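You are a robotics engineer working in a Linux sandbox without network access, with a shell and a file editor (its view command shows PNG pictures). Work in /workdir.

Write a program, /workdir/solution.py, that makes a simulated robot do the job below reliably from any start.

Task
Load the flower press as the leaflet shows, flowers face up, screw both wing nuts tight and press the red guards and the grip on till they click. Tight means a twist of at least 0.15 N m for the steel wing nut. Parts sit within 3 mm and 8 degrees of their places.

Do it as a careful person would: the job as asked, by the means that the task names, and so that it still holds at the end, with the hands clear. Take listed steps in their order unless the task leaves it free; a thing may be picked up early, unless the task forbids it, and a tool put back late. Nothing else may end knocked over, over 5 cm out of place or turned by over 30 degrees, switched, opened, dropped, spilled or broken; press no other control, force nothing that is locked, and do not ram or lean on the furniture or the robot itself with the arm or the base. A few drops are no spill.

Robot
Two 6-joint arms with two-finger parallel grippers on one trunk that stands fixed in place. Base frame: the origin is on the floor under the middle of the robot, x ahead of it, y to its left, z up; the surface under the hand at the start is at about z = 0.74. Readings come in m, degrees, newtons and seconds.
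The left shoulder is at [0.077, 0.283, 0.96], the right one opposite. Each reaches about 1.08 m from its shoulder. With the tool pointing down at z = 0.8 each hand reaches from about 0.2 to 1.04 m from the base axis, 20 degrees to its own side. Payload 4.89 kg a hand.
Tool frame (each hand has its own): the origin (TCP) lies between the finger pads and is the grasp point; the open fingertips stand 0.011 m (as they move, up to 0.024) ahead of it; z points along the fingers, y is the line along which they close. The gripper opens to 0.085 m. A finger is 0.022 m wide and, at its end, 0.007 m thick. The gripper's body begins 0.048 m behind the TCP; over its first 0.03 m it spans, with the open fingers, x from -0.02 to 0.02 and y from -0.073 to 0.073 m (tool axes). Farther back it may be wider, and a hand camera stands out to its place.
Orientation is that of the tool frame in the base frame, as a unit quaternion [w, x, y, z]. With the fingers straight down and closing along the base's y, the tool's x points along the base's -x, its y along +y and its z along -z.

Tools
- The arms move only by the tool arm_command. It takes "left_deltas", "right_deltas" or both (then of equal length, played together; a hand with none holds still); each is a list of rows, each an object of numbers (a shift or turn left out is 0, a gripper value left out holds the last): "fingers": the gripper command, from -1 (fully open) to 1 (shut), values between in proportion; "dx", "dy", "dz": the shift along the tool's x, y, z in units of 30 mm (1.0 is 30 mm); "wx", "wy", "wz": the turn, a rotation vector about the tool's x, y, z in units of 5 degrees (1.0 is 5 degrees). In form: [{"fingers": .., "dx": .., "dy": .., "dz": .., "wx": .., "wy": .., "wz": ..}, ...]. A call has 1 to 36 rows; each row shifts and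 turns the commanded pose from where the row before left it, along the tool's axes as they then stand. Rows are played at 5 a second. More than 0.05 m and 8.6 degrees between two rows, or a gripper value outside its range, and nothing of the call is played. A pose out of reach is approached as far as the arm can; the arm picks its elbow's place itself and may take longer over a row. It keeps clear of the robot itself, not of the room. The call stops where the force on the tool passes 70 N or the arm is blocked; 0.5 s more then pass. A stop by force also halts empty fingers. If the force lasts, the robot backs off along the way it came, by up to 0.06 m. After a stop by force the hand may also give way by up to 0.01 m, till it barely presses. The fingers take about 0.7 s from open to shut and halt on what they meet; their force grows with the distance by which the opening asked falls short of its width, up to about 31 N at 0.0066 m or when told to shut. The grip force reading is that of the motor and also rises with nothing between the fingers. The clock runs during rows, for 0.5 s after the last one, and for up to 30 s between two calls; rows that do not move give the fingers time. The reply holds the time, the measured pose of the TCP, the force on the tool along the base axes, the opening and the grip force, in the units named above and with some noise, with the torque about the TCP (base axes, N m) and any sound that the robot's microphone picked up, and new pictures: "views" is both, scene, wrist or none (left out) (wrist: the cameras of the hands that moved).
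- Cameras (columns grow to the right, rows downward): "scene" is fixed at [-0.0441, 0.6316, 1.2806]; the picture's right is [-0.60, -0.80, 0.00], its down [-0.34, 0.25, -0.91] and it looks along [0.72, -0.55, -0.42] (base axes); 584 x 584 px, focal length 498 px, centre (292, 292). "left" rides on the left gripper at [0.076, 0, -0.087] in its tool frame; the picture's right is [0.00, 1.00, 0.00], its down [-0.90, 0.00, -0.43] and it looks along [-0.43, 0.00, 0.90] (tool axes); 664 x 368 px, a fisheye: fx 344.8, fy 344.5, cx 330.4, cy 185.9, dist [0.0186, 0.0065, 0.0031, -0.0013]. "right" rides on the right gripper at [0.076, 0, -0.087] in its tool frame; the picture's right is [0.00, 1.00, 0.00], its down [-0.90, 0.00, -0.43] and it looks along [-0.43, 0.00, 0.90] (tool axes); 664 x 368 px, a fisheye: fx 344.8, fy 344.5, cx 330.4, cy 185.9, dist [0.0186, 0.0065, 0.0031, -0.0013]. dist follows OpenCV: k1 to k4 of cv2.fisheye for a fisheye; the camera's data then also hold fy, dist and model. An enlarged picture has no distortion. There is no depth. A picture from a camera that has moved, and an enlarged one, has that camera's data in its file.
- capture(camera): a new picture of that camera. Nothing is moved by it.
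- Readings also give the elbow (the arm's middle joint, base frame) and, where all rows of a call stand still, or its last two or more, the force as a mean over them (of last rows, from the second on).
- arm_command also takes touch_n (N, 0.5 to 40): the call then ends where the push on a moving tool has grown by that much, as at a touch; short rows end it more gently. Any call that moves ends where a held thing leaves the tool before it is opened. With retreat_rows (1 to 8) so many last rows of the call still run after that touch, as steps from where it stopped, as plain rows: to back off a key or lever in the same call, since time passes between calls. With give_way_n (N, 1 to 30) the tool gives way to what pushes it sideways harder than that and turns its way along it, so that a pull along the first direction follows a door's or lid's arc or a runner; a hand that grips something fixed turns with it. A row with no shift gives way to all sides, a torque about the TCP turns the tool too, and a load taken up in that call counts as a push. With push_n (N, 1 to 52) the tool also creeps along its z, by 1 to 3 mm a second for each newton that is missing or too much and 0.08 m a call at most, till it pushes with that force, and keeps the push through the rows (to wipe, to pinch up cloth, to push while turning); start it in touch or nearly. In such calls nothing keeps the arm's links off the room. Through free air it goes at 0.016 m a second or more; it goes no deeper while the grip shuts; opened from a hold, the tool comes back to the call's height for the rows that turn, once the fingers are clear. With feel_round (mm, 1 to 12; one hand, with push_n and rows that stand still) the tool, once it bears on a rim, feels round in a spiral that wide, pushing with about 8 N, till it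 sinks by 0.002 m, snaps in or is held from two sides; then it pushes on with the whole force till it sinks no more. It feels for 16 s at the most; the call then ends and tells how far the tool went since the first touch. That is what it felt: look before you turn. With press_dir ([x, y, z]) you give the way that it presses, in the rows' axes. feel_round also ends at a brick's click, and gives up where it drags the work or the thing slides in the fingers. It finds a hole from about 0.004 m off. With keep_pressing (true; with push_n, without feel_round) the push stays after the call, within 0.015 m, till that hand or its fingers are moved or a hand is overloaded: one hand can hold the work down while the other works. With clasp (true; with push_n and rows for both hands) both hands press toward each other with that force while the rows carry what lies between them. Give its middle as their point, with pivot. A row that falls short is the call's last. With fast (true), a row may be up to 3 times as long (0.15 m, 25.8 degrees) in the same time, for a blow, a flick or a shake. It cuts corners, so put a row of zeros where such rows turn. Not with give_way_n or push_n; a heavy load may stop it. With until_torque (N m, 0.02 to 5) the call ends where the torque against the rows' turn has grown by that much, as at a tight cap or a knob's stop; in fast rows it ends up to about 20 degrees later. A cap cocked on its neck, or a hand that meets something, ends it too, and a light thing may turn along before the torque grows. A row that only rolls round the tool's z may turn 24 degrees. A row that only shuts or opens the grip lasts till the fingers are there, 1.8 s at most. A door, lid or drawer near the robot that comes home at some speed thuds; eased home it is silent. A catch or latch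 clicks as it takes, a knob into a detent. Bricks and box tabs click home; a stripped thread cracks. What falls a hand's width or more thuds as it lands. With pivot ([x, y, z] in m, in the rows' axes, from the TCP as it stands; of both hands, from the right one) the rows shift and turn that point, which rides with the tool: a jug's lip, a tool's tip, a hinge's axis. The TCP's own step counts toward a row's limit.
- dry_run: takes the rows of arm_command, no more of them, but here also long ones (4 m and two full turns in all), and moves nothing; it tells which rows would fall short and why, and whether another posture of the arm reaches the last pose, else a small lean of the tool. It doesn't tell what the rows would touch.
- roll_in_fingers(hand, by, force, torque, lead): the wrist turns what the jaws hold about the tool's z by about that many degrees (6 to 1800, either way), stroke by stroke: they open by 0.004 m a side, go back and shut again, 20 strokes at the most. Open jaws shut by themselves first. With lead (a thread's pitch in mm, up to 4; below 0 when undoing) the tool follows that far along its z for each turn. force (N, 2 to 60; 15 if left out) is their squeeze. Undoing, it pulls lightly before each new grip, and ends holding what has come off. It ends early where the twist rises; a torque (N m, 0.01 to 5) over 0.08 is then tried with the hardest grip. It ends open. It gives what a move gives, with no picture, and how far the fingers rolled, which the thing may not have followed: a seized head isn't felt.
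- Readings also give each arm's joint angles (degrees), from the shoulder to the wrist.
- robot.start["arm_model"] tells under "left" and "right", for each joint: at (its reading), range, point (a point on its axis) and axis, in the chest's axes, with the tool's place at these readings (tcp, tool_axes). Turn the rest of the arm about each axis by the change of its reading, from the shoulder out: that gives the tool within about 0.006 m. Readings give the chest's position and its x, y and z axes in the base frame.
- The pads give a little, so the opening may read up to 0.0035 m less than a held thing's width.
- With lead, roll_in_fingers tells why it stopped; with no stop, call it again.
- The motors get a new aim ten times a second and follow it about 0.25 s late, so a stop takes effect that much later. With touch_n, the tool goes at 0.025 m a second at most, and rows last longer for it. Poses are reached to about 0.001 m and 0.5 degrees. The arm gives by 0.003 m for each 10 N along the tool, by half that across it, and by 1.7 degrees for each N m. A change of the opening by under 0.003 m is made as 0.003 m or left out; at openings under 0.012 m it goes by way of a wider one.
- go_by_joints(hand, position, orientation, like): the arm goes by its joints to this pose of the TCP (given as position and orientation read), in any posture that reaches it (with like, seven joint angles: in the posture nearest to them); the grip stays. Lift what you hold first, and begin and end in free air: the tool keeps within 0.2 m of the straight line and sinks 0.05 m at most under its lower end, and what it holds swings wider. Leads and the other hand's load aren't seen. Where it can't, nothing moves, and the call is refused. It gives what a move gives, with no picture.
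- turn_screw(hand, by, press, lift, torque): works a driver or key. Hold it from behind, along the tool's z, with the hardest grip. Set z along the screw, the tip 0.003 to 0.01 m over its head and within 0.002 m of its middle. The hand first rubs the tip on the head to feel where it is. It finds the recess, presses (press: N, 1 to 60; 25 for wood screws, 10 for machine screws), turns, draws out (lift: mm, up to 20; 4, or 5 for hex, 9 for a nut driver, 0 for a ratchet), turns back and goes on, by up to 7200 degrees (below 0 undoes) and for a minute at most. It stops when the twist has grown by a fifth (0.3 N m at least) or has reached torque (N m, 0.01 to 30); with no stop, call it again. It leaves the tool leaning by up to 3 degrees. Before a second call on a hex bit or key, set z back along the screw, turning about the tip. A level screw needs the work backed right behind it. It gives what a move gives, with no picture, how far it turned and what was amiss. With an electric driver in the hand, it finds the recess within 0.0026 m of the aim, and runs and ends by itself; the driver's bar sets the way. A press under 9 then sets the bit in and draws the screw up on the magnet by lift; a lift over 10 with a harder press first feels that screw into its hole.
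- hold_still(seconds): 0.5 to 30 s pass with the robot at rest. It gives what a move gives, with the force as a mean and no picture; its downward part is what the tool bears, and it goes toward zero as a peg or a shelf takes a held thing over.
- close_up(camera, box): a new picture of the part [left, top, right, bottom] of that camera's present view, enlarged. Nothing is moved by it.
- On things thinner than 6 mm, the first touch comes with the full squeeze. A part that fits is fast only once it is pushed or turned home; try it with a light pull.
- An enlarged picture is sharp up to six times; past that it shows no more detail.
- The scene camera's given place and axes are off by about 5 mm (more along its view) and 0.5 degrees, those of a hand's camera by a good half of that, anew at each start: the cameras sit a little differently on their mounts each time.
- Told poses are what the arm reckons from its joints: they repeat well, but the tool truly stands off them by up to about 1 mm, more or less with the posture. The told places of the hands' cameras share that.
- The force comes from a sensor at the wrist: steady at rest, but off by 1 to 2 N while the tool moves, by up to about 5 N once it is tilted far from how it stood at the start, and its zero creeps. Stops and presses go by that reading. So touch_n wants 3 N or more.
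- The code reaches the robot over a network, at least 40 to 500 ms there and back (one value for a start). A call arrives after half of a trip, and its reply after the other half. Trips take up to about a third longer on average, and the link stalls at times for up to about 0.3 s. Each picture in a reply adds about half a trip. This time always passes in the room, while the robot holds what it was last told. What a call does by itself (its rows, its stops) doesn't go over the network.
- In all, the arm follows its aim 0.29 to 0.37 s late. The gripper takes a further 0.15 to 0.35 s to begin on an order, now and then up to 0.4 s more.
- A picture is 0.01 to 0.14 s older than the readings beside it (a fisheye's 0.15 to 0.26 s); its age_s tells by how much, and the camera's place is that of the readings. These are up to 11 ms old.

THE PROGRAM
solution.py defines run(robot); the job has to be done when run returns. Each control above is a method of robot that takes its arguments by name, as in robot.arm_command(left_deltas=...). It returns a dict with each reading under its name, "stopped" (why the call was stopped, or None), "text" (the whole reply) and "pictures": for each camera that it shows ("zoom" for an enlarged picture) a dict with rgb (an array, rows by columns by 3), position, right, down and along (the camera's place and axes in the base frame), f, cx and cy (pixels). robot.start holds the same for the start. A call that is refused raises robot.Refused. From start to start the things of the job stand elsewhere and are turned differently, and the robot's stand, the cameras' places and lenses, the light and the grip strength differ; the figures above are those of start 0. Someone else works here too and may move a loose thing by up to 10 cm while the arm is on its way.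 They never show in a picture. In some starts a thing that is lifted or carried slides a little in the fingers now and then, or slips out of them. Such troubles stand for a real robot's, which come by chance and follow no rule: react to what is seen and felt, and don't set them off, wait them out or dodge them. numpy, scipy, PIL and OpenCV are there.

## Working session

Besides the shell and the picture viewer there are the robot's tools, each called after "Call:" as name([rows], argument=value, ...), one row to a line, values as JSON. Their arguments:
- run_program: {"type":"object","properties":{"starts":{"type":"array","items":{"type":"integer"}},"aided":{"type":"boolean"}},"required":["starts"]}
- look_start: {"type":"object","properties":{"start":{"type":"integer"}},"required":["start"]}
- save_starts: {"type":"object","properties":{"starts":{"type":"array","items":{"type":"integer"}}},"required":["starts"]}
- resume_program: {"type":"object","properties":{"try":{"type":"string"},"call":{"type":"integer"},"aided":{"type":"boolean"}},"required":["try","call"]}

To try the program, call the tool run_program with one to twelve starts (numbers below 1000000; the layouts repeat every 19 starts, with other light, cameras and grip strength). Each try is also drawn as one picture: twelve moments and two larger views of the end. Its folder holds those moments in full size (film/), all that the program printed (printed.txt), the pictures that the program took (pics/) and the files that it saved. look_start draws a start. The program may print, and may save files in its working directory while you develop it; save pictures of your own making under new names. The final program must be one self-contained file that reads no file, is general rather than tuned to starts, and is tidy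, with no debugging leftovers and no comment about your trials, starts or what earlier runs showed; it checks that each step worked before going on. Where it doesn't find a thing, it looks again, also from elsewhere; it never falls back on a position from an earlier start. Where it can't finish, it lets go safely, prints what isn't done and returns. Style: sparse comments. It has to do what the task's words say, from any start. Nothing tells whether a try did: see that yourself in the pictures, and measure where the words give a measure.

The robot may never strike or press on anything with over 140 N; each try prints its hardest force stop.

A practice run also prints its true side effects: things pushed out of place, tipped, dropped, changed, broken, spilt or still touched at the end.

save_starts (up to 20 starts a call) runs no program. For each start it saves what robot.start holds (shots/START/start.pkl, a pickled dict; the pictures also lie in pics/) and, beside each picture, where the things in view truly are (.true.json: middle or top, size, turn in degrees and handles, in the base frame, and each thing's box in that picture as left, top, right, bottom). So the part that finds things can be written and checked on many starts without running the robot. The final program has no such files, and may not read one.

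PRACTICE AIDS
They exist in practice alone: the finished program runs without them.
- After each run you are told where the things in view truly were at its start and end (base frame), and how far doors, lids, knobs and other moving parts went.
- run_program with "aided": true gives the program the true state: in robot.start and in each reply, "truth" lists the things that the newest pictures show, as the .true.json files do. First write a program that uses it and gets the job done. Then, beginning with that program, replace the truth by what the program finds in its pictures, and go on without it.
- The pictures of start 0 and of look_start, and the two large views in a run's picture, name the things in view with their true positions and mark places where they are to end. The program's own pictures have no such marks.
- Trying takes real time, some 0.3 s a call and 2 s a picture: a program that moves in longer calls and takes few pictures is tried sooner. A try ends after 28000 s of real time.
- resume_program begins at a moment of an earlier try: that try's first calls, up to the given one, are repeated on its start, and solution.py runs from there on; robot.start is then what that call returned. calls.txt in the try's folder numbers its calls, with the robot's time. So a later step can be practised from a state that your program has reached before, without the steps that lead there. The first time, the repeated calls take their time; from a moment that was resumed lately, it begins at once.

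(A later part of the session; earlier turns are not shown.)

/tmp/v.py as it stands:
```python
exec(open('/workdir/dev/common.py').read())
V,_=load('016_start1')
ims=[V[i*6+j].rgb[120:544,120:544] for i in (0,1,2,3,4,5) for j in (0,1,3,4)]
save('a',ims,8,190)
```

Call:
run_program(starts=[116,118,119,120,124,127], aided=true)

```text
start 116: the program ran to its end; ended at 1965 s after 785 calls; force stops 0; side effects: none; picture: runs/060_start116/film.png
truly, at the start (base frame, m): flower press base middle [0.86, 0.047, 0.79], turned -159.0 degrees; corrugated divider middle [0.904, 0.151, 0.749], turned -2.0 degrees; flower blotter middle [0.814, -0.31, 0.752], turned -2.0 degrees; corrugated divider middle [0.809, 0.271, 0.752], turned 2.0 degrees; flower blotter middle [0.818, -0.158, 0.752], turned -2.0 degrees; corrugated divider middle [0.83, 0.336, 0.752], turned 0.0 degrees; flower blotter middle [0.937, -0.244, 0.748], turned 1.0 degrees; corrugated divider middle [0.84, 0.411, 0.752], turned 4.0 degrees; flower blotter middle [0.901, -0.422, 0.749], turned -11.0 degrees; corrugated divider middle [0.85, 0.514, 0.751], turned -10.0 degrees; flower press top middle [0.808, -0.07, 0.756], turned 7.0 degrees; thick washer middle [0.675, 0.281, 0.742], turned -98.0 degrees; thick washer middle [0.679, 0.439, 0.747], turned -90.0 degrees; steel wing nut middle [0.693, -0.268, 0.747], turned 29.0 degrees; steel wing nut middle [0.705, -0.371, 0.747], turned -67.0 degrees; stud guard middle [0.7, 0.519, 0.748], turned -145.0 degrees
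truly, at the end (base frame, m): flower press base middle [0.8, 0.007, 0.79], turned -169.0 degrees; corrugated divider middle [0.801, 0.007, 0.782], turned 11.0 degrees; flower blotter middle [0.801, 0.006, 0.762], turned 11.0 degrees; corrugated divider middle [0.801, 0.007, 0.766], turned 11.0 degrees; flower blotter middle [0.801, 0.007, 0.77], turned 11.0 degrees; corrugated divider middle [0.8, 0.007, 0.774], turned 11.0 degrees; flower blotter middle [0.8, 0.006, 0.778], turned 11.0 degrees; corrugated divider middle [0.801, 0.007, 0.758], turned 11.0 degrees; flower blotter middle [0.801, 0.006, 0.786], turned 11.0 degrees; corrugated divider middle [0.802, 0.007, 0.79], turned 11.0 degrees; flower press top middle [0.799, 0.007, 0.798], turned 12.0 degrees; thick washer middle [0.741, -0.005, 0.806], turned -129.0 degrees; thick washer middle [0.86, 0.019, 0.806], turned -18.0 degrees; steel wing nut middle [0.74, -0.005, 0.818], turned -66.0 degrees; steel wing nut middle [0.86, 0.018, 0.817], turned -132.0 degrees; stud guard middle [0.86, 0.018, 0.84], turned 180.0 degrees
END t=1965 calls=785 pics=200 real=3370 mem=319 left=0 snaps=3

start 118: the program ran to its end; ended at 1269 s after 580 calls; force stops 0; side effects: none; picture: runs/060_start118/film.png
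truly, at the start (base frame, m): flower press base middle [0.84, -0.022, 0.79], turned 22.0 degrees; corrugated divider middle [0.85, 0.082, 0.752], turned 6.0 degrees; flower blotter middle [0.845, -0.412, 0.752], turned -4.0 degrees; corrugated divider middle [0.844, 0.153, 0.752], turned -1.0 degrees; flower blotter middle [0.842, -0.267, 0.752], turned 1.0 degrees; corrugated divider middle [0.841, 0.239, 0.752], turned -1.0 degrees; flower blotter middle [0.822, -0.338, 0.752], turned 2.0 degrees; corrugated divider middle [0.83, 0.31, 0.752], turned -1.0 degrees; flower blotter middle [0.819, -0.485, 0.752], turned 0.0 degrees; corrugated divider middle [0.921, 0.424, 0.748], turned -3.0 degrees; flower press top middle [0.805, -0.194, 0.756], turned -6.0 degrees; thick washer middle [0.676, 0.311, 0.742], turned -89.0 degrees; thick washer middle [0.661, 0.366, 0.742], turned -90.0 degrees; steel wing nut middle [0.753, -0.12, 0.747], turned -142.0 degrees; steel wing nut middle [0.713, -0.377, 0.747], turned 80.0 degrees; stud guard middle [0.845, -0.132, 0.748], turned 58.0 degrees
truly, at the end (base frame, m): flower press base middle [0.799, -0.012, 0.79], turned -23.0 degrees; corrugated divider middle [0.799, -0.011, 0.758], turned -24.0 degrees; flower blotter middle [0.799, -0.013, 0.762], turned -23.0 degrees; corrugated divider middle [0.799, -0.012, 0.766], turned -24.0 degrees; flower blotter middle [0.799, -0.011, 0.77], turned -23.0 degrees; corrugated divider middle [0.799, -0.013, 0.773], turned -23.0 degrees; flower blotter middle [0.799, -0.01, 0.781], turned -23.0 degrees; corrugated divider middle [0.8, -0.012, 0.777], turned -23.0 degrees; flower blotter middle [0.799, -0.012, 0.789], turned -23.0 degrees; corrugated divider middle [0.8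, -0.012, 0.785], turned -24.0 degrees; flower press top middle [0.805, -0.194, 0.756], turned -6.0 degrees; thick washer middle [0.676, 0.311, 0.742], turned -89.0 degrees; thick washer middle [0.661, 0.366, 0.742], turned -90.0 degrees; steel wing nut middle [0.753, -0.12, 0.747], turned -142.0 degrees; steel wing nut middle [0.713, -0.377, 0.747], turned 80.0 degrees; stud guard middle [0.845, -0.132, 0.748], turned 58.0 degrees
Trying again: something is in the way of the fingers at the divider.
Trying again: something is in the way of the fingers at the pink.
Stopped: no divider can be found. Not done: divider, top, washer, washer, nut, nut, guard, guard, grip.
END t=1270 calls=580 pics=223 real=1855 mem=322 left=9 snaps=0

start 119: the program ran to its end; ended at 2331 s after 921 calls; force stops 0; side effects: none; picture: runs/060_start119/film.png
truly, at the start (base frame, m): flower press base middle [0.858, -0.017, 0.79], turned -24.0 degrees; corrugated divider middle [0.847, 0.138, 0.752], turned 6.0 degrees; flower blotter middle [0.816, -0.358, 0.752], turned 0.0 degrees; corrugated divider middle [0.817, 0.214, 0.752], turned -3.0 degrees; flower blotter middle [0.83, -0.212, 0.752], turned -1.0 degrees; corrugated divider middle [0.81, 0.291, 0.752], turned -1.0 degrees; flower blotter middle [0.806, -0.284, 0.752], turned -3.0 degrees; corrugated divider middle [0.849, 0.363, 0.752], turned -4.0 degrees; flower blotter middle [0.824, -0.469, 0.75], turned 8.0 degrees; corrugated divider middle [0.904, 0.463, 0.749], turned 4.0 degrees; flower press top middle [0.852, -0.145, 0.756], turned 1.0 degrees; thick washer middle [0.678, 0.323, 0.747], turned -88.0 degrees; thick washer middle [0.693, 0.414, 0.75], turned -87.0 degrees; steel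 wing nut middle [0.697, -0.43, 0.747], turned -113.0 degrees; steel wing nut middle [0.693, -0.147, 0.747], turned 111.0 degrees; stud guard middle [0.804, 0.078, 0.748], turned -140.0 degrees
truly, at the end (base frame, m): flower press base middle [0.825, -0.036, 0.79], turned -39.0 degrees; corrugated divider middle [0.825, -0.034, 0.758], turned -39.0 degrees; flower blotter middle [0.825, -0.035, 0.762], turned -39.0 degrees; corrugated divider middle [0.825, -0.035, 0.774], turned -39.0 degrees; flower blotter middle [0.824, -0.036, 0.77], turned -39.0 degrees; corrugated divider middle [0.825, -0.035, 0.766], turned -39.0 degrees; flower blotter middle [0.825, -0.036, 0.778], turned -39.0 degrees; corrugated divider middle [0.824, -0.035, 0.79], turned -39.0 degrees; flower blotter middle [0.824, -0.036, 0.786], turned -38.0 degrees; corrugated divider middle [0.825, -0.035, 0.782], turned -38.0 degrees; flower press top middle [0.825, -0.037, 0.798], turned -38.0 degrees; thick washer middle [0.777, 0.002, 0.806], turned -129.0 degrees; thick washer middle [0.872, -0.073, 0.806], turned 8.0 degrees; steel wing nut middle [0.777, 0.003, 0.817], turned 77.0 degrees; steel wing nut middle [0.872, -0.074, 0.817], turned -96.0 degrees; stud guard middle [0.777, 0.003, 0.84], turned -160.0 degrees
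Trying again: the fingers did not close on the washer.
Trying again: the fingers did not close on the washer.
Trying again: something is in the way of the fingers at the washer.
Trying again: something is in the way of the fingers at the washer.
Trying again: something is in the way of the fingers at the washer.
Trying again: something is in the way of the fingers at the washer.
Trying again: the nut does not take the full twist.
Trying again: the nut does not take the full twist.
END t=2331 calls=921 pics=227 real=3990 mem=314 left=0 snaps=3

start 120: the program ran to its end; ended at 2028 s after 840 calls; force stops 0; side effects: none; picture: runs/060_start120/film.png
truly, at the start (base frame, m): flower press base middle [0.764, 0.006, 0.79], turned 76.0 degrees; corrugated divider middle [0.922, 0.114, 0.742], turned -8.0 degrees; flower blotter middle [0.842, -0.316, 0.752], turned -1.0 degrees; corrugated divider middle [0.83, 0.257, 0.752], turned -10.0 degrees; flower blotter middle [0.84, -0.164, 0.752], turned -6.0 degrees; corrugated divider middle [0.847, 0.343, 0.752], turned -3.0 degrees; flower blotter middle [0.836, -0.244, 0.752], turned 1.0 degrees; corrugated divider middle [0.854, 0.412, 0.752], turned -3.0 degrees; flower blotter middle [0.81, -0.421, 0.749], turned 2.0 degrees; corrugated divider middle [0.839, 0.529, 0.749], turned -20.0 degrees; flower press top middle [0.999, -0.023, 0.746], turned 130.0 degrees; thick washer middle [0.721, 0.307, 0.742], turned -81.0 degrees; thick washer middle [0.695, 0.45, 0.75], turned -90.0 degrees; steel wing nut middle [0.701, -0.275, 0.747], turned 64.0 degrees; steel wing nut middle [0.687, -0.179, 0.747], turned 96.0 degrees; stud guard middle [0.68, 0.106, 0.748], turned 23.0 degrees
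truly, at the end (base frame, m): flower press base middle [0.754, 0.014, 0.79], turned 66.0 degrees; corrugated divider middle [0.754, 0.015, 0.782], turned -113.0 degrees; flower blotter middle [0.754, 0.013, 0.762], turned 66.0 degrees; corrugated divider middle [0.754, 0.014, 0.758], turned -113.0 degrees; flower blotter middle [0.754, 0.015, 0.77], turned 67.0 degrees; corrugated divider middle [0.754, 0.015, 0.766], turned -113.0 degrees; flower blotter middle [0.754, 0.014, 0.778], turned 66.0 degrees; corrugated divider middle [0.753, 0.013, 0.774], turned -113.0 degrees; flower blotter middle [0.754, 0.015, 0.786], turned 66.0 degrees; corrugated divider middle [0.754, 0.014, 0.79], turned -114.0 degrees; flower press top middle [0.754, 0.016, 0.798], turned 67.0 degrees; thick washer middle [0.73, -0.041, 0.806], turned -117.0 degrees; thick washer middle [0.778, 0.071, 0.806], turned 172.0 degrees; steel wing nut middle [0.778, 0.07, 0.817], turned -94.0 degrees; steel wing nut middle [0.729, -0.042, 0.818], turned -73.0 degrees; stud guard middle [0.778, 0.07, 0.84], turned 15.0 degrees
Trying again: something is in the way of the fingers at the pink.
Trying again: something is in the way of the fingers at the divider.
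Trying again: something is in the way of the fingers at the yellow.
Trying again: something is in the way of the fingers at the divider.
Trying again: the nut does not take the full twist.
Trying again: the nut does not take the full twist.
END t=2028 calls=840 pics=207 real=3578 mem=320 left=0 snaps=3

start 124: the program ran to its end; ended at 2092 s after 872 calls; force stops 0; side effects: none; picture: runs/060_start124/film.png
truly, at the start (base frame, m): flower press base middle [0.896, 0.042, 0.79], turned 155.0 degrees; corrugated divider middle [0.952, 0.208, 0.742], turned 2.0 degrees; flower blotter middle [0.825, -0.261, 0.752], turned 1.0 degrees; corrugated divider middle [0.728, 0.208, 0.748], turned -4.0 degrees; flower blotter middle [0.838, -0.12, 0.752], turned 2.0 degrees; corrugated divider middle [0.812, 0.371, 0.752], turned -2.0 degrees; flower blotter middle [0.91, -0.197, 0.749], turned 0.0 degrees; corrugated divider middle [0.847, 0.442, 0.752], turned 2.0 degrees; flower blotter middle [0.886, -0.371, 0.75], turned -9.0 degrees; corrugated divider middle [0.837, 0.514, 0.752], turned -6.0 degrees; flower press top middle [0.883, -0.06, 0.755], turned -180.0 degrees; thick washer middle [0.668, 0.355, 0.742], turned -104.0 degrees; thick washer middle [0.695, 0.5, 0.75], turned -90.0 degrees; steel wing nut middle [0.689, -0.267, 0.747], turned -164.0 degrees; steel wing nut middle [0.751, -0.415, 0.747], turned -69.0 degrees; stud guard middle [0.845, 0.18, 0.748], turned 170.0 degrees
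truly, at the end (base frame, m): flower press base middle [0.815, 0.049, 0.79], turned -171.0 degrees; corrugated divider middle [0.815, 0.049, 0.782], turned 9.0 degrees; flower blotter middle [0.815, 0.05, 0.762], turned 9.0 degrees; corrugated divider middle [0.814, 0.049, 0.758], turned 9.0 degrees; flower blotter middle [0.814, 0.05, 0.77], turned 9.0 degrees; corrugated divider middle [0.814, 0.05, 0.766], turned 9.0 degrees; flower blotter middle [0.815, 0.049, 0.778], turned 9.0 degrees; corrugated divider middle [0.815, 0.049, 0.774], turned 9.0 degrees; flower blotter middle [0.815, 0.05, 0.786], turned 9.0 degrees; corrugated divider middle [0.815, 0.049, 0.79], turned 9.0 degrees; flower press top middle [0.814, 0.049, 0.798], turned -170.0 degrees; thick washer middle [0.875, 0.059, 0.806], turned -129.0 degrees; thick washer middle [0.754, 0.039, 0.806], turned 157.0 degrees; steel wing nut middle [0.875, 0.059, 0.817], turned 65.0 degrees; steel wing nut middle [0.754, 0.04, 0.817], turned 89.0 degrees; stud guard middle [0.875, 0.059, 0.84], turned 163.0 degrees
Trying again: something is in the way of the fingers at the yellow.
Trying again: something is in the way of the fingers at the yellow.
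Trying again: something is in the way of the fingers at the divider.
Trying again: the nut is not where it was.
Trying again: the press is not where it was.
Trying again: the nut does not take the full twist.
END t=2092 calls=872 pics=224 real=3561 mem=313 left=0 snaps=3

start 127: the program ran to its end; ended at 2391 s after 918 calls; force stops 0; side effects: none; picture: runs/060_start127/film.png
truly, at the start (base frame, m): flower press base middle [0.821, 0.037, 0.79], turned -174.0 degrees; corrugated divider middle [0.745, 0.128, 0.752], turned -3.0 degrees; flower blotter middle [0.73, -0.36, 0.752], turned -3.0 degrees; corrugated divider middle [0.71, 0.206, 0.752], turned -3.0 degrees; flower blotter middle [0.73, -0.212, 0.752], turned -1.0 degrees; corrugated divider middle [0.743, 0.282, 0.752], turned -8.0 degrees; flower blotter middle [0.739, -0.286, 0.752], turned -2.0 degrees; corrugated divider middle [0.727, 0.363, 0.752], turned 0.0 degrees; flower blotter middle [0.738, -0.455, 0.752], turned 8.0 degrees; corrugated divider middle [0.761, 0.444, 0.752], turned -16.0 degrees; flower press top middle [0.772, -0.102, 0.755], turned -39.0 degrees; thick washer middle [0.571, 0.223, 0.742], turned -70.0 degrees; thick washer middle [0.597, 0.442, 0.747], turned -88.0 degrees; steel wing nut middle [0.675, 0.041, 0.747], turned 26.0 degrees; steel wing nut middle [0.594, -0.243, 0.747], turned 56.0 degrees; stud guard middle [0.634, 0.125, 0.748], turned 70.0 degrees
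truly, at the end (base frame, m): flower press base middle [0.8, 0.035, 0.79], turned 177.0 degrees; corrugated divider middle [0.8, 0.036, 0.758], turned -3.0 degrees; flower blotter middle [0.799, 0.036, 0.762], turned -3.0 degrees; corrugated divider middle [0.8, 0.035, 0.766], turned -3.0 degrees; flower blotter middle [0.8, 0.036, 0.77], turned -3.0 degrees; corrugated divider middle [0.8, 0.034, 0.774], turned -3.0 degrees; flower blotter middle [0.799, 0.036, 0.778], turned -3.0 degrees; corrugated divider middle [0.8, 0.035, 0.782], turned -3.0 degrees; flower blotter middle [0.8, 0.035, 0.786], turned -2.0 degrees; corrugated divider middle [0.8, 0.034, 0.79], turned -2.0 degrees; flower press top middle [0.8, 0.036, 0.798], turned -2.0 degrees; thick washer middle [0.738, 0.038, 0.806], turned -89.0 degrees; thick washer middle [0.86, 0.033, 0.806], turned -150.0 degrees; steel wing nut middle [0.739, 0.038, 0.818], turned 67.0 degrees; steel wing nut middle [0.86, 0.032, 0.817], turned -132.0 degrees; stud guard middle [0.86, 0.032, 0.84], turned 65.0 degrees
Trying again: something is in the way of the fingers at the divider.
Trying again: something is in the way of the fingers at the divider.
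Trying again: the washer is not where it was.
Trying again: the nut does not take the full twist.
Trying again: the nut does not take the full twist.
END t=2391 calls=918 pics=234 real=4091 mem=322 left=0 snaps=3
```

```bash
cd /workdir; awk '/> load divider@0,32/,/> load blue/' runs/060_start118/log.txt | grep -v "> recover\|! load" | sed 's/stopped in row \([0-9]*\) ([a-z ]*): \(.\{12\}\).*/r\1 \2/; s/{.touch_n.: 4}/touch/' | cut -c1-175 | head -70
```

```text
 506.3 #232  > load divider@0,32
 506.3 #232   > look_for_lost
 521.1 #237    ~ examine best_of [v82,v83] q0.86 d [0.   0.23 0.09] rot [-0.7 -0.1 -0. ]
 521.1 #237   = inspect True divider(841.4 239.3 750.0 y-0.7 t0.4) q0.86
 521.1 #237   > take divider(841.4 239.3 750.0 y-0.7 t0.4) q0.86 Move[left c0.7 d9.5 drop9 to(800.2 -11.5 771.8 y-23.0 t0.0)]
 526.0 #240    ~ take fit [v84] q0.99 d [ 0.07 -0.02 -0.1 ] rot [0.1 0.  0. ]
 531.9 #242   = took divider(-10.2 0.0 14.7 y179.9 t179.8) q0.86 tool (831.2 239.8 764.5 y-1 t0.5) w 0.0447
 531.9 #242   > put_on divider@0,32 Move[left c0.7 d9.5 drop9 to(800.2 -11.5 771.8 y-23.0 t0.0)]
 535.0 #244    ~ see_load fit [v85] q0.77 d [ 0.16 -0.09  0.42] rot [ 0.3  0.2 -0. ]
 535.0 #244    ~ fit_press fit [v85] q0.84 d [-0.5   0.15 -0.13] rot [-0. -0.  0.]
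 536.4 #246    ~ see_load fit [v86] q0.74 d [-0.09  0.18 -0.3 ] rot [ 0.  0. -0.]
 546.1 #251    = release divider(799.7 -12.4 780.4 y-23.2 t0.3) q0.86 rel (0.4 -1.0 40.5 y-0.2 t0.3) tool (790.3 -8.3 795.0 y-23 t0.9)
 546.1 #251  = load False
 546.1 #251  > load divider@0,32
 553.5 #256     ~ fit_press fit [v87,v88] q0.87 d [-0.06 -0.86  0.11] rot [-0.  -0.  -0.2]
 553.5 #256    = press (799.6 -12.2 740.1 y-23.2 t0.0)
 553.5 #256    ~ see_part best_of [v87,v88] q0.53 d [-0.23 -1.07 -0.48] rot [ 0.9 -0.5 -0. ]
 553.5 #256   = see_part None
 553.5 #256   > look_for_lost
 570.5 #264    > search [v89,v90,v91,v92] [14,36,60,95]
 607.5 #268      ~ examine best_of [v93,v94] q0.51 d [-4.61  1.17 -5.2 ] rot [-3.1  5.9  0.2]
 607.5 #268     = inspect False divider(809.0 9.2 768.2 y156.5 t93.3) q0.51
 607.5 #268    = things missing {'divider': 1}
 651.3 #297    > search [14] [14]
 651.3 #297    = things missing {'divider': 1}
 669.2 #302    ~ examine best_of [v109,v110] q0.86 d [ 0.18  0.01 -0.47] rot [ 0.8 -0.1 -0.1]
 669.2 #302   = inspect True divider(831.0 309.6 749.6 y-1.1 t0.4) q0.86
 669.2 #302   > take divider(831.0 309.6 749.6 y-1.1 t0.4) q0.86 Move[left c1.0 d9.5 drop9 to(799.6 -12.2 772.0 y-23.2 t0.0)]
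 674.3 #305    ~ take fit [v111] q1.00 d [-0.18  0.26  0.15] rot [-0.   0.   0.1]
 680.0 #307   = took divider(9.6 0.0 14.9 y179.7 t179.8) q0.86 tool (840.4 308.8 764.7 y-1 t0.2) w 0.0447
 680.0 #307   > put_on divider@0,32 Move[left c1.0 d9.5 drop9 to(799.6 -12.2 772.0 y-23.2 t0.0)]
 683.5 #309    ~ see_load fit [v112] q0.94 d [ 0.22 -0.18  0.49] rot [-0.1  0.4 -0.2]
 683.5 #309    ~ fit_press fit [v112] q0.84 d [-0.07  0.56 -0.02] rot [-0. -0. -0.]
 684.9 #311    ~ see_load fit [v113] q0.80 d [ 0.12  0.2  -0.08] rot [-0.2 -0.   0. ]
 695.8 #317    = release divider(800.7 -11.0 782.6 y-23.4 t0.1) q0.86 rel (0.8 1.0 42.6 y-0.2 t0.1) tool (808.9 -14.7 795.1 y-23 t0.5)
 695.8 #317  = load False
 695.8 #317  > load divider@0,32
 703.2 #322     ~ fit_press fit [v114,v115] q0.86 d [ 0.34 -0.39  0.17] rot [-0. -0.  0.]
 703.2 #322    = press (799.9 -12.0 740.2 y-23.1 t0.0)
 703.2 #322    ~ see_part best_of [v114,v115] q0.66 d [0.32 0.06 3.95] rot [-0.6  0.2  0.4]
 703.2 #322   = see_part divider(0.3 0.2 31.8 y0.4 t0.0) q0.66
 703.2 #322  = load True
 703.2 #322  > load blue@0,36
```

```bash
cd /workdir; ls; wc -l src/*; OMP_NUM_THREADS=1 python3 dev/v.py 060_start118 87 88; grep -n "def see_part" -A45 src/h_job.py; grep -n "def load" -A60 src/h_job.py
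```

```text
__pycache__
data
dev
mk.sh
mont.py
pics
runs
shots
solution.py
src
src_039
src_043
src_047
src_049
src_055
src_056
src_058
start0
tt.py
   82 src/a_geo.py
   36 src/b_cam.py
  134 src/c_shapes.py
  153 src/d_fit.py
  387 src/e_find.py
  189 src/f_arm.py
  197 src/g_plan.py
  720 src/h_job.py
 1898 total
87 views_of left [793.5  -9.1 905.8] lean 6 []
88 views_of left [796.2 -18.4 905.8] lean 6 []
247:    def see_part(self, step, pose, spread):
248-        """The step's part in the press's frame if it is seen about at this pose there, else None."""
249-        part = Thing(kind_of(step.name), pose)
250-        others = [other for other in self.parts if other.step != step]
251-        self.press.shape = press_shape(others + [part])
252-        try:
253-            views = self.views_of(self.press.pose(part.middle * [0.6, 1, 1]), 0.23, but=self.press)
254-            self.see_press(views)
255-        finally:
256-            self.press.shape = press_shape(self.parts)
257-        shape = part.shape if part.kind != 'grip' else SHAPES['head']
258-        freedom = (1, 1, spread, 2, 1, 1 if part.kind in BOARDS else 15)
259-        guesses = [(self.press.pose * pose * Pose(R=turn(Z, yaw)), freedom)
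260-                   for yaw in (range(0, 180, 30) if part.kind == 'nut' else (0,))]
261-        part.pose, part.quality = best_of(shape, guesses, views)
262-        if part.quality < SURE[part.kind] - 0.05 or not identify(part, views) or part.name != step.name:
263-            return None
264-        seen = self.press.pose.inverse() * part.pose
265-        if apart(seen.p, pose.p) > 0.003 or angle(seen.R[:, 2], Z) > 8:
266-            return None
267-        height = step.z * MM if part.kind in BOARDS else seen.p[2]
268-        part.pose, part.step = Pose([*seen.p[:2], height], turn(Z, heading(seen.R[:, 0]))), step
269-        return part
270-
271-    def note(self, part):
272-        self.parts = [other for other in self.parts if other.step != part.step] + [part]
273-        self.press.shape, self.misses = press_shape(self.parts), 0
274-
275-    def part_of(self, step, anew):
276-        part = next(part for part in self.parts if part.step == step)
277-        halfway = Pose([*part.pose.p[:2], (step.z + HOME[step.name]) / 2 * MM])
278-        return anew and self.see_part(step, halfway, 4) or part
279-
280-    def see_load(self, arm, width=1.0):
281-        """Takes the held thing's pose in the hand anew. Returns the picture, with that thing masked."""
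282-        view, (thing, frame) = arm.look(arm.carried.middle, width), (arm.carried, arm.pose.R)
283-        pose, quality = fit(thing.shape, thing.pose, [view], (2, 0.7, 1.5, 2, 5, 2), frame=frame)
284-        if quality < 0.7:
285-            guesses = [(thing.pose, (s, 1, s, 4, 2.5 * s, 3)) for s in (4, 8, 12)]
286-            slid, _ = best_of(thing.shape, guesses, [view], frame=frame)
287-            if (share := agreement(thing.shape, slid, [view]) - 0.05) > quality:
288-                pose, quality = slid, share
289-        if quality < 0.4:
290-            raise Trouble(f'the {thing.name} is not seen in the hand')
291-        arm.load.pose = arm.pose.inverse() * pose
292-        return masked(view, arm.carried)
586:    def load(self, step):
587-        """Does one piece of what is needed to get the step's part in place. Tells whether it is there."""
588-        if self.offered:
589-            if self.taken[0] in self.things:
590-                self.see_press()
591-            elif part := self.see_part(step, self.offered, 3):
592-                self.note(part)
593-                self.lost = self.taken = self.offered = None
594-                return True
595-            elif self.lost is None:
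596-                self.lost = self.press.pose(self.offered.p)
597-            self.offered = None
598-        self.bring_press_near()
599-        thing = self.fetch(step)
600-        goals = self.seats(step) if thing.name == step.name else self.stands(thing)
601-        move = self.plan(thing, goals)
602-        if move and thing.name == step.name:
603-            self.take(thing, move)
604-            self.put_on(step, move)
605-        elif move := move or self.detour(thing, goals):
606-            self.shift(thing, move)
607-        elif not (self.hemmed_in(thing) and self.clear_round(thing)):
608-            (self.shove if thing.kind in HOME else self.drag)(thing)
609-        return False
610-
611-    def stroke(self, arm, axis):
612-        """Half a turn of the nut between the loosely shut fingers. Tells whether it has become tight."""
613-        zero, end = arm.moment[2], arm.posture(arm.aim)[1] + 180
614-        arm.grip(FORK)
615-        twist = 0
616-        for _ in range(4):
617-            left = wrap(end - arm.posture(arm.aim)[1] - 90) + 90
618-            stopped = arm.follow(arm.turning(max(left, 5), axis, 5.2), until_torque=max(0.1, 0.25 - max(0, twist)))
619-            twist = arm.moment[2] - zero
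620-            if twist > TIGHT or not stopped:
621-                arm.grip(FORK_OPEN)
622-                return twist > TIGHT
623-            if arm.opening > FORK + 0.004 or 'left the tool' in arm.reply['stopped']:
624-                break
625-        raise Trouble('the nut does not take the full twist')
626-
627-    def tighten(self, step, attempt):
628-        nut = self.part_of(step, attempt)
629-        options = list(teams(self.arms, self.press, step.x, self.space(self.press)))
630-        if not options:
631-            self.bring_press_near()
632-            raise Trouble('the nut cannot be worked on')
633-        worker, helper, stop = options[attempt % len(options)]
634-        wings = heading((self.press.pose * nut.pose).R[:, 0])
635-        forks = [over_press(self.press, step.x, HOME['nut'] + 4.4 + finger_reach(FORK) / MM, downward(wings + d))
636-                 for d in range(0, 360, 10) if abs(wrap(d, 180)) <= 20]
637-        fork = min(forks, key=lambda pose: abs(worker.posture(pose)[1] + 90))
638-        self.travel(helper, stop * STANDOFF, 0.0)
639-        helper.feel(stop)
640-        helper.feel(helper.aim.shifted(self.press.pose.R[:, 1] * -np.sign(step.x) * SLACK))
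641-        try:
642-            self.travel(worker, worker.drawn_in(fork.shifted(Z * 0.04)), FORK_OPEN, beside=True)
643-            before = self.press.pose([step.x * MM, 0, 0])
644-            if not self.fit_press([worker.look()]):
645-                raise Trouble('the press is not where it was')
646-            fork = fork.shifted(self.press.pose([step.x * MM, 0, 0]) - before)
```

View /workdir/pics/v.png

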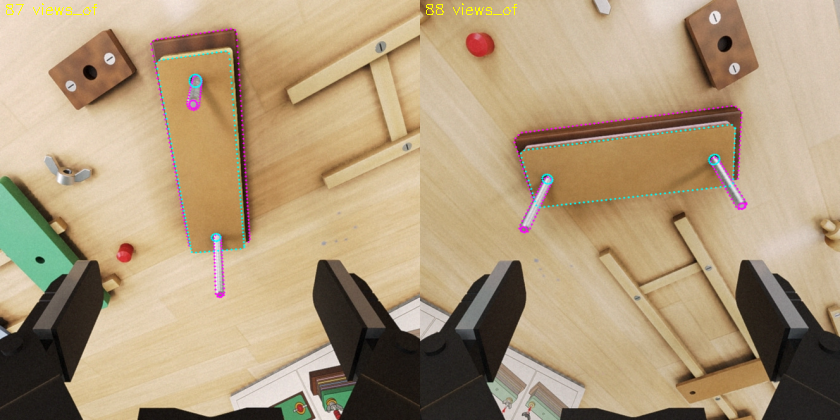

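```bash
cd /workdir; cat dev/dbg.py; cat src/d_fit.py
```

```text
import pickle,time,sys,traceback,inspect as _inspect
LOG=[]; OUT=open('log.txt','w'); STATE=dict(t=0,calls=0,depth=0); FITS=[]
np.set_printoptions(precision=2,suppress=True,linewidth=250)
def say(*a): print('%6.1f #%d'%(STATE['t'],STATE['calls']),' '*STATE['depth'],*a,file=OUT,flush=True)
def ps(p): return '(%.1f %.1f %.1f y%.1f t%.1f)'%(*(p.p*1000),heading(p.R[:,0]),angle(p.R[:,2],Z))
def tp(p): return '(%.1f %.1f %.1f y%.0f t%.1f)'%(*(p.p*1000),lean_and_yaw(p.R)[1],angle(p.R[:,2],-Z))
def brief(x):
    if isinstance(x,Thing): return '%s%s q%.2f'%(x.name,ps(x.pose),x.quality)
    if isinstance(x,Pose): return ps(x)
    if isinstance(x,Arm): return x.name
    if isinstance(x,Move): return 'Move[%s c%.1f d%.1f drop%d to%s]'%(x.arm.name,x.cost,x.grasp.depth,x.drop,ps(x.place.pose))
    if isinstance(x,Step): return '%s@%d,%.0f'%x
    if isinstance(x,View): return 'v%d'%x.n
    if isinstance(x,(list,tuple)): return '['+','.join(map(brief,x))+']' if len(x)<9 else '[%d]'%len(x)
    if isinstance(x,float): return '%.3f'%x
    return '' if callable(x) else str(x)
class Spy:
    def __init__(s,r): s.r=r; s.start=r.start; s.Refused=r.Refused
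    def __getattr__(s,n):
        def f(**k):
            r=getattr(s.r,n)(**k); STATE['calls']+=1; STATE['t']=r.get('time',STATE['t']); STATE['truth']=r.get('truth',None)
            extra=[l[:150] for l in r['text'].split('\n') if l and not l.startswith(('left','right','chest','time','truth'))] if n=='arm_command' else []
            STATE['snaps']=STATE.get('snaps',0)+sum('snap' in l or 'click' in l for l in r['text'].split('\n') if l.startswith('heard'))
            if extra or 'push_n' in k or 'until_torque' in k:
                h='left' if 'left_deltas' in k else 'right'
                say('.',h[0],{a:b for a,b in k.items() if 'deltas' not in a and a!='press_dir'},np.round(np.array(r[h+'_position'])*1e3,1),'F',r[h+'_contact_force'],'M',r[h+'_moment'],'w',r[h+'_grip_width'],*extra)
            return r
        return f
_look=Arm.look
def _dlook(self,*a,**k):
    v=_look(self,*a,**k); v.n=len(LOG)
    LOG.append(dict(position=v.told.p,right=v.told.R[:,0],down=v.told.R[:,1],along=v.told.R[:,2],f=v.f,cx=v.centre[0],cy=v.centre[1],
        enc=cv2.imencode('.jpg',v.rgb,[1,94,cv2.IMWRITE_JPEG_SAMPLING_FACTOR,cv2.IMWRITE_JPEG_SAMPLING_FACTOR_444])[1],tag=sys._getframe(1).f_code.co_name,hand=self.name,tool=(v.tool.p,v.tool.R),opening=v.opening,error=self.camera_error.copy(),time=self.reply['time'],truth=STATE.get('truth')))
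    return v
Arm.look=_dlook
def _mark(name):
    f=globals()[name]
    def g(shape,start,views,*a,**k):
        r=f(shape,start,views,*a,**k); who=sys._getframe(1).f_code.co_name
        if who not in('best_of','<listcomp>','calibrate') and sys._getframe(2).f_code.co_name not in('find_boards','find_small'):
            p0=start if name=='fit' else start[0][0]; m=shape.middle
            say('~',who,name,brief(views),'q%.2f'%r[1],'d',(r[0](m)-p0(m))*1e3,'rot',np.degrees(Rotation.from_matrix(r[0].R@p0.R.T).as_rotvec()).round(1))
            for v in views: FITS.append((v.n,who,r[1],r[0](outline(shape,r[0],v)[0])))
        return r
    globals()[name]=g
_mark('fit'); _mark('best_of')
def _wrap(cls,name,enter=True):
    f=getattr(cls,name)
    def g(self,*a,**k):
        if enter: say('>',name,*map(brief,a))
        STATE['depth']+=1
        try: r=f(self,*a,**k)
        except Exception as e:
            STATE['depth']-=1; say('!',name,repr(e)); raise
        STATE['depth']-=1
        if name=='take': say('= took',brief(a[1].arm.load),'tool',tp(a[1].arm.pose),'w',a[1].arm.opening)
        elif name=='release': say('= release',brief(r),'rel',ps(STATE['job'].press.pose.inverse()*r.pose),'tool',tp(a[0].pose))
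        elif name=='calibrate': say('= cal',a[0].camera_error)
        elif name in('look_around','search'): say('= things',*['\n      '+brief(t) for t in self.known()] if name=='look_around' else '','missing',dict(self.missing()))
        elif name=='see_press': say('= press',ps(self.press.pose))
        elif name=='inspect': say('= inspect',r,brief(a[0]))
        elif r is not None or not enter: say('=',name,brief(r))
        return r
    setattr(cls,name,g)
for n in('look_around','search','look_for_lost','calibrate','clear_round','drag','shove','take','set_down','put_on','recover','load','tighten','press_home','withdraw'): _wrap(Job,n)
for n in('inspect','see_part','see_press','release','detour','nearer_press','hemmed_in'): _wrap(Job,n,False)
_init=Job.__init__
def _dinit(self,robot): _init(self,robot); STATE['job']=self
Job.__init__=_dinit
_run=run
def run(robot):
    t0=time.time()
    try: _run(Spy(robot))
    except Exception: traceback.print_exc(); say(traceback.format_exc())
    finally:
        pickle.dump(LOG,open('log.pkl','wb')); pickle.dump(FITS,open('fits.pkl','wb'))
        print('END t=%.0f calls=%d pics=%d real=%.0f mem=%d left=%d snaps=%d'%(STATE['t'],STATE['calls'],len(LOG),time.time()-t0,__import__('resource').getrusage(0).ru_maxrss//1024,len(STATE['job'].todo),STATE.get('snaps',0)))


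# ---------------------------------------------------------------- fitting a shape to the edges in pictures

def covered(view, pieces, margin=0):
    """A mask of the pixels that these convex pieces (base frame) cover."""
    mask = np.zeros(view.rgb.shape[:2], np.uint8)
    camera = view.pose
    for piece in pieces:
        piece = piece[(piece - camera.p) @ camera.R[:, 2] > 0.005]
        if len(piece) > 2:
            pixels = np.clip(view.project(piece), -9000, 9000)
            cv2.fillConvexPoly(mask, cv2.convexHull(np.round(pixels * 8).astype(np.int32)), 1, shift=3)
    if margin:
        mask = ndimage.maximum_filter(mask, 2 * int(margin) + 1)
    return mask > 0


def lookup(image, pixels, outside=0):
    x, y = np.moveaxis(np.round(pixels).astype(int), -1, 0)
    inside = (x >= 0) & (y >= 0) & (x < image.shape[1]) & (y < image.shape[0])
    return np.where(inside, image[np.where(inside, y, 0), np.where(inside, x, 0)], outside)


def prepare(view):
    """Adds to a view its smoothed picture and the mask of what the hand hides."""
    fingers = [view.tool(box(*b)) for b in finger_boxes(view.opening)]
    view.hidden = covered(view, fingers, max(3, view.f * 0.008))
    view.smooth = cv2.GaussianBlur(np.sqrt(view.rgb.astype(np.float32) + 8) * 16, (0, 0), 0.9)
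    view.channels = None
    return view


def masked(view, thing):
    other = copy.copy(view)
    other.hidden = view.hidden | covered(view, thing.pieces(), max(3, view.f * 0.008))
    return other


def hull(piece, pose, view):
    pixels = view.project(pose(piece)).astype(np.float32)
    order = cv2.convexHull(pixels, returnPoints=False)[:, 0]
    return piece[order], pixels[order]


def within(polygon, pixels, margin):
    sides = np.roll(polygon, -1, 0) - polygon
    inward = unit(sides[:, ::-1] * [-1, 1])
    return (np.einsum('psk,sk->ps', pixels[:, None] - polygon, inward) > -margin).all(1)


def outline(shape, pose, view, samples=260):
    """Points (part frame) on the visible outline and rims, with their normals in the picture."""
    solids = [hull(piece, pose, view) for piece in shape.pieces]
    screens = [hull(piece, pose, view)[1] for piece in shape.screens]
    eye = pose.inverse()(view.pose.p)
    loops = solids + [(rim, view.project(pose(rim))) for rim in shape.rims
                      if unit(eye - rim[0])[2] * np.sign(rim[0, 2] - shape.middle[2] + 1e-6) > 0.15]
    lengths = [np.linalg.norm(np.roll(pixels, -1, 0) - pixels, axis=1) for _, pixels in loops]
    spacing = sum(map(np.sum, lengths)) / samples
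    found = [outline(extra, pose, view, samples // 3) for extra in shape.extras]
    for i, ((corners, pixels), length) in enumerate(zip(loops, lengths)):
        ends, solid = np.cumsum(length), i < len(solids)
        along = np.arange(0, ends[-1], max(1.5, spacing if solid else spacing / 3))
        k = np.searchsorted(ends, along, side='right')
        after = (k + 1) % len(corners)
        share = 1 - (ends[k] - along) / (length[k] + 1e-9)
        points = corners[k] + share[:, None] * (corners[after] - corners[k])
        seen = view.project(pose(points))
        keep = ~lookup(view.hidden, seen, True)
        for other in screens + [polygon for j, (_, polygon) in enumerate(solids) if solid and j != i]:
            keep &= ~within(other, seen, 1.5)
        found.append((points[keep], unit((pixels[after] - pixels[k])[:, ::-1] * [1, -1])[keep]))
    return tuple(map(np.vstack, zip(*found)))


def find_edges(view, pixels, normals, reach):
    """For each point: where along its normal, within reach pixels, the best edge lies, and its strength."""
    stride = max(0.5, reach / 12)
    offsets = np.arange(-reach - 3 * stride, reach + 3.1 * stride, stride)
    profile = 0
    for side in (-1.5, 0, 1.5):
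        at = pixels[:, None] + normals[:, None] * offsets[:, None] + (normals[:, ::-1] * [side, -side])[:, None]
        profile = profile + cv2.remap(view.smooth, at.astype(np.float32), None, cv2.INTER_LINEAR,
                                      borderMode=cv2.BORDER_REPLICATE) / 3
    slope = ndimage.gaussian_filter1d(profile, 0.8, axis=1, order=1) / stride
    grey = slope.mean(2, keepdims=True)
    slope = np.sqrt(grey[..., 0] ** 2 + 3 * np.sum((slope - grey) ** 2, 2))
    peaks = (slope[:, 1:-1] >= slope[:, :-2]) & (slope[:, 1:-1] > slope[:, 2:])
    merit = np.sqrt(slope[:, 1:-1]) * peaks * np.exp(-0.5 * (offsets[1:-1] / reach) ** 2)
    k, rows = merit.argmax(1) + 1, np.arange(len(pixels))
    a, b, c = slope[rows, k - 1], slope[rows, k], slope[rows, k + 1]
    shift = np.clip(0.5 * (a - c) / np.minimum(a - 2 * b + c, -1e-6), -0.5, 0.5)
    return offsets[k] + shift * stride, b * peaks[rows, k - 1]


def edge_marks(shape, pose, view, reach):
    """Outline points, their normals, the edges found within reach (m), and pixels per metre."""
    points, normals = outline(shape, pose, view)
    if len(points) < 8:
        return None
    pixels = view.project(pose(points))
    scale = view.f / max(0.02, np.mean((pose(points) - view.pose.p) @ view.pose.R[:, 2]))
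    offset, strength = find_edges(view, pixels, normals, max(2.0, reach * scale))
    return points, normals, pixels + normals * offset[:, None], np.minimum(1, strength / 2), scale


def misfit(marks, pose, view):
    points, normals, edges, _, scale = marks
    return np.sum((view.project(pose(points)) - edges) * normals, 1) / scale


def improve(errors, strength, step):
    """One robust Gauss-Newton step; the unknowns are in units of how far they may be off."""
    slopes = np.stack([errors(step + 0.01 * e) for e in np.eye(len(step))], 1)
    now = errors(step)
    slopes, change = (slopes - now[:, None]) / 0.01, np.zeros(len(step))
    for _ in range(6):
        weighted = slopes.T * (0.1 * strength / (1 + (now + slopes @ change) ** 2) ** 2)
        change = -np.linalg.solve(weighted @ slopes + np.eye(len(step)), weighted @ now + step)
    return step + change


def pivot_of(shape, pose, frame):
    pose = Pose(pose.p, Rotation.from_matrix(pose.R).as_matrix())
    pivot = Pose(pose(shape.middle), pose.R if frame is None else frame)
    return pivot, pivot.inverse() * pose


def fit(shape, pose, views, freedom, reaches=(4, 2.5, 1.5, 1, 0.6), frame=None):
    """The pose that best lays the shape on the edges, and the share of its outline that lies on one.

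    freedom: how far the first pose may be off, in mm along and degrees about the part's or the frame's axes.
    """
    (pivot, inner), step = pivot_of(shape, pose, frame), np.zeros(6)
    place = lambda step: pivot.nudged(step * freedom) * inner
    for reach in np.array(reaches) * MM:
        found = [(m, v) for v in views for m in [edge_marks(shape, place(step), v, reach)] if m]
        if not found:
            return pose, 0.0
        errors = lambda s: np.concatenate([misfit(m, p, v) for p in [place(s)] for m, v in found]) / (0.35 * reach)
        step = improve(errors, np.concatenate([m[3] for m, _ in found]), step)
    return place(step), agreement(shape, place(step), views)


def agreement(shape, pose, views):
    hits = []
    for view in views:
        marks = edge_marks(shape, pose, view, 2.5 * MM)
        if marks:
            near = np.abs(misfit(marks, pose, view)) < max(0.5 * MM, 1 / marks[4])
            hits.append(near * marks[3])
    return float(np.concatenate(hits).mean()) if hits else 0.0
```

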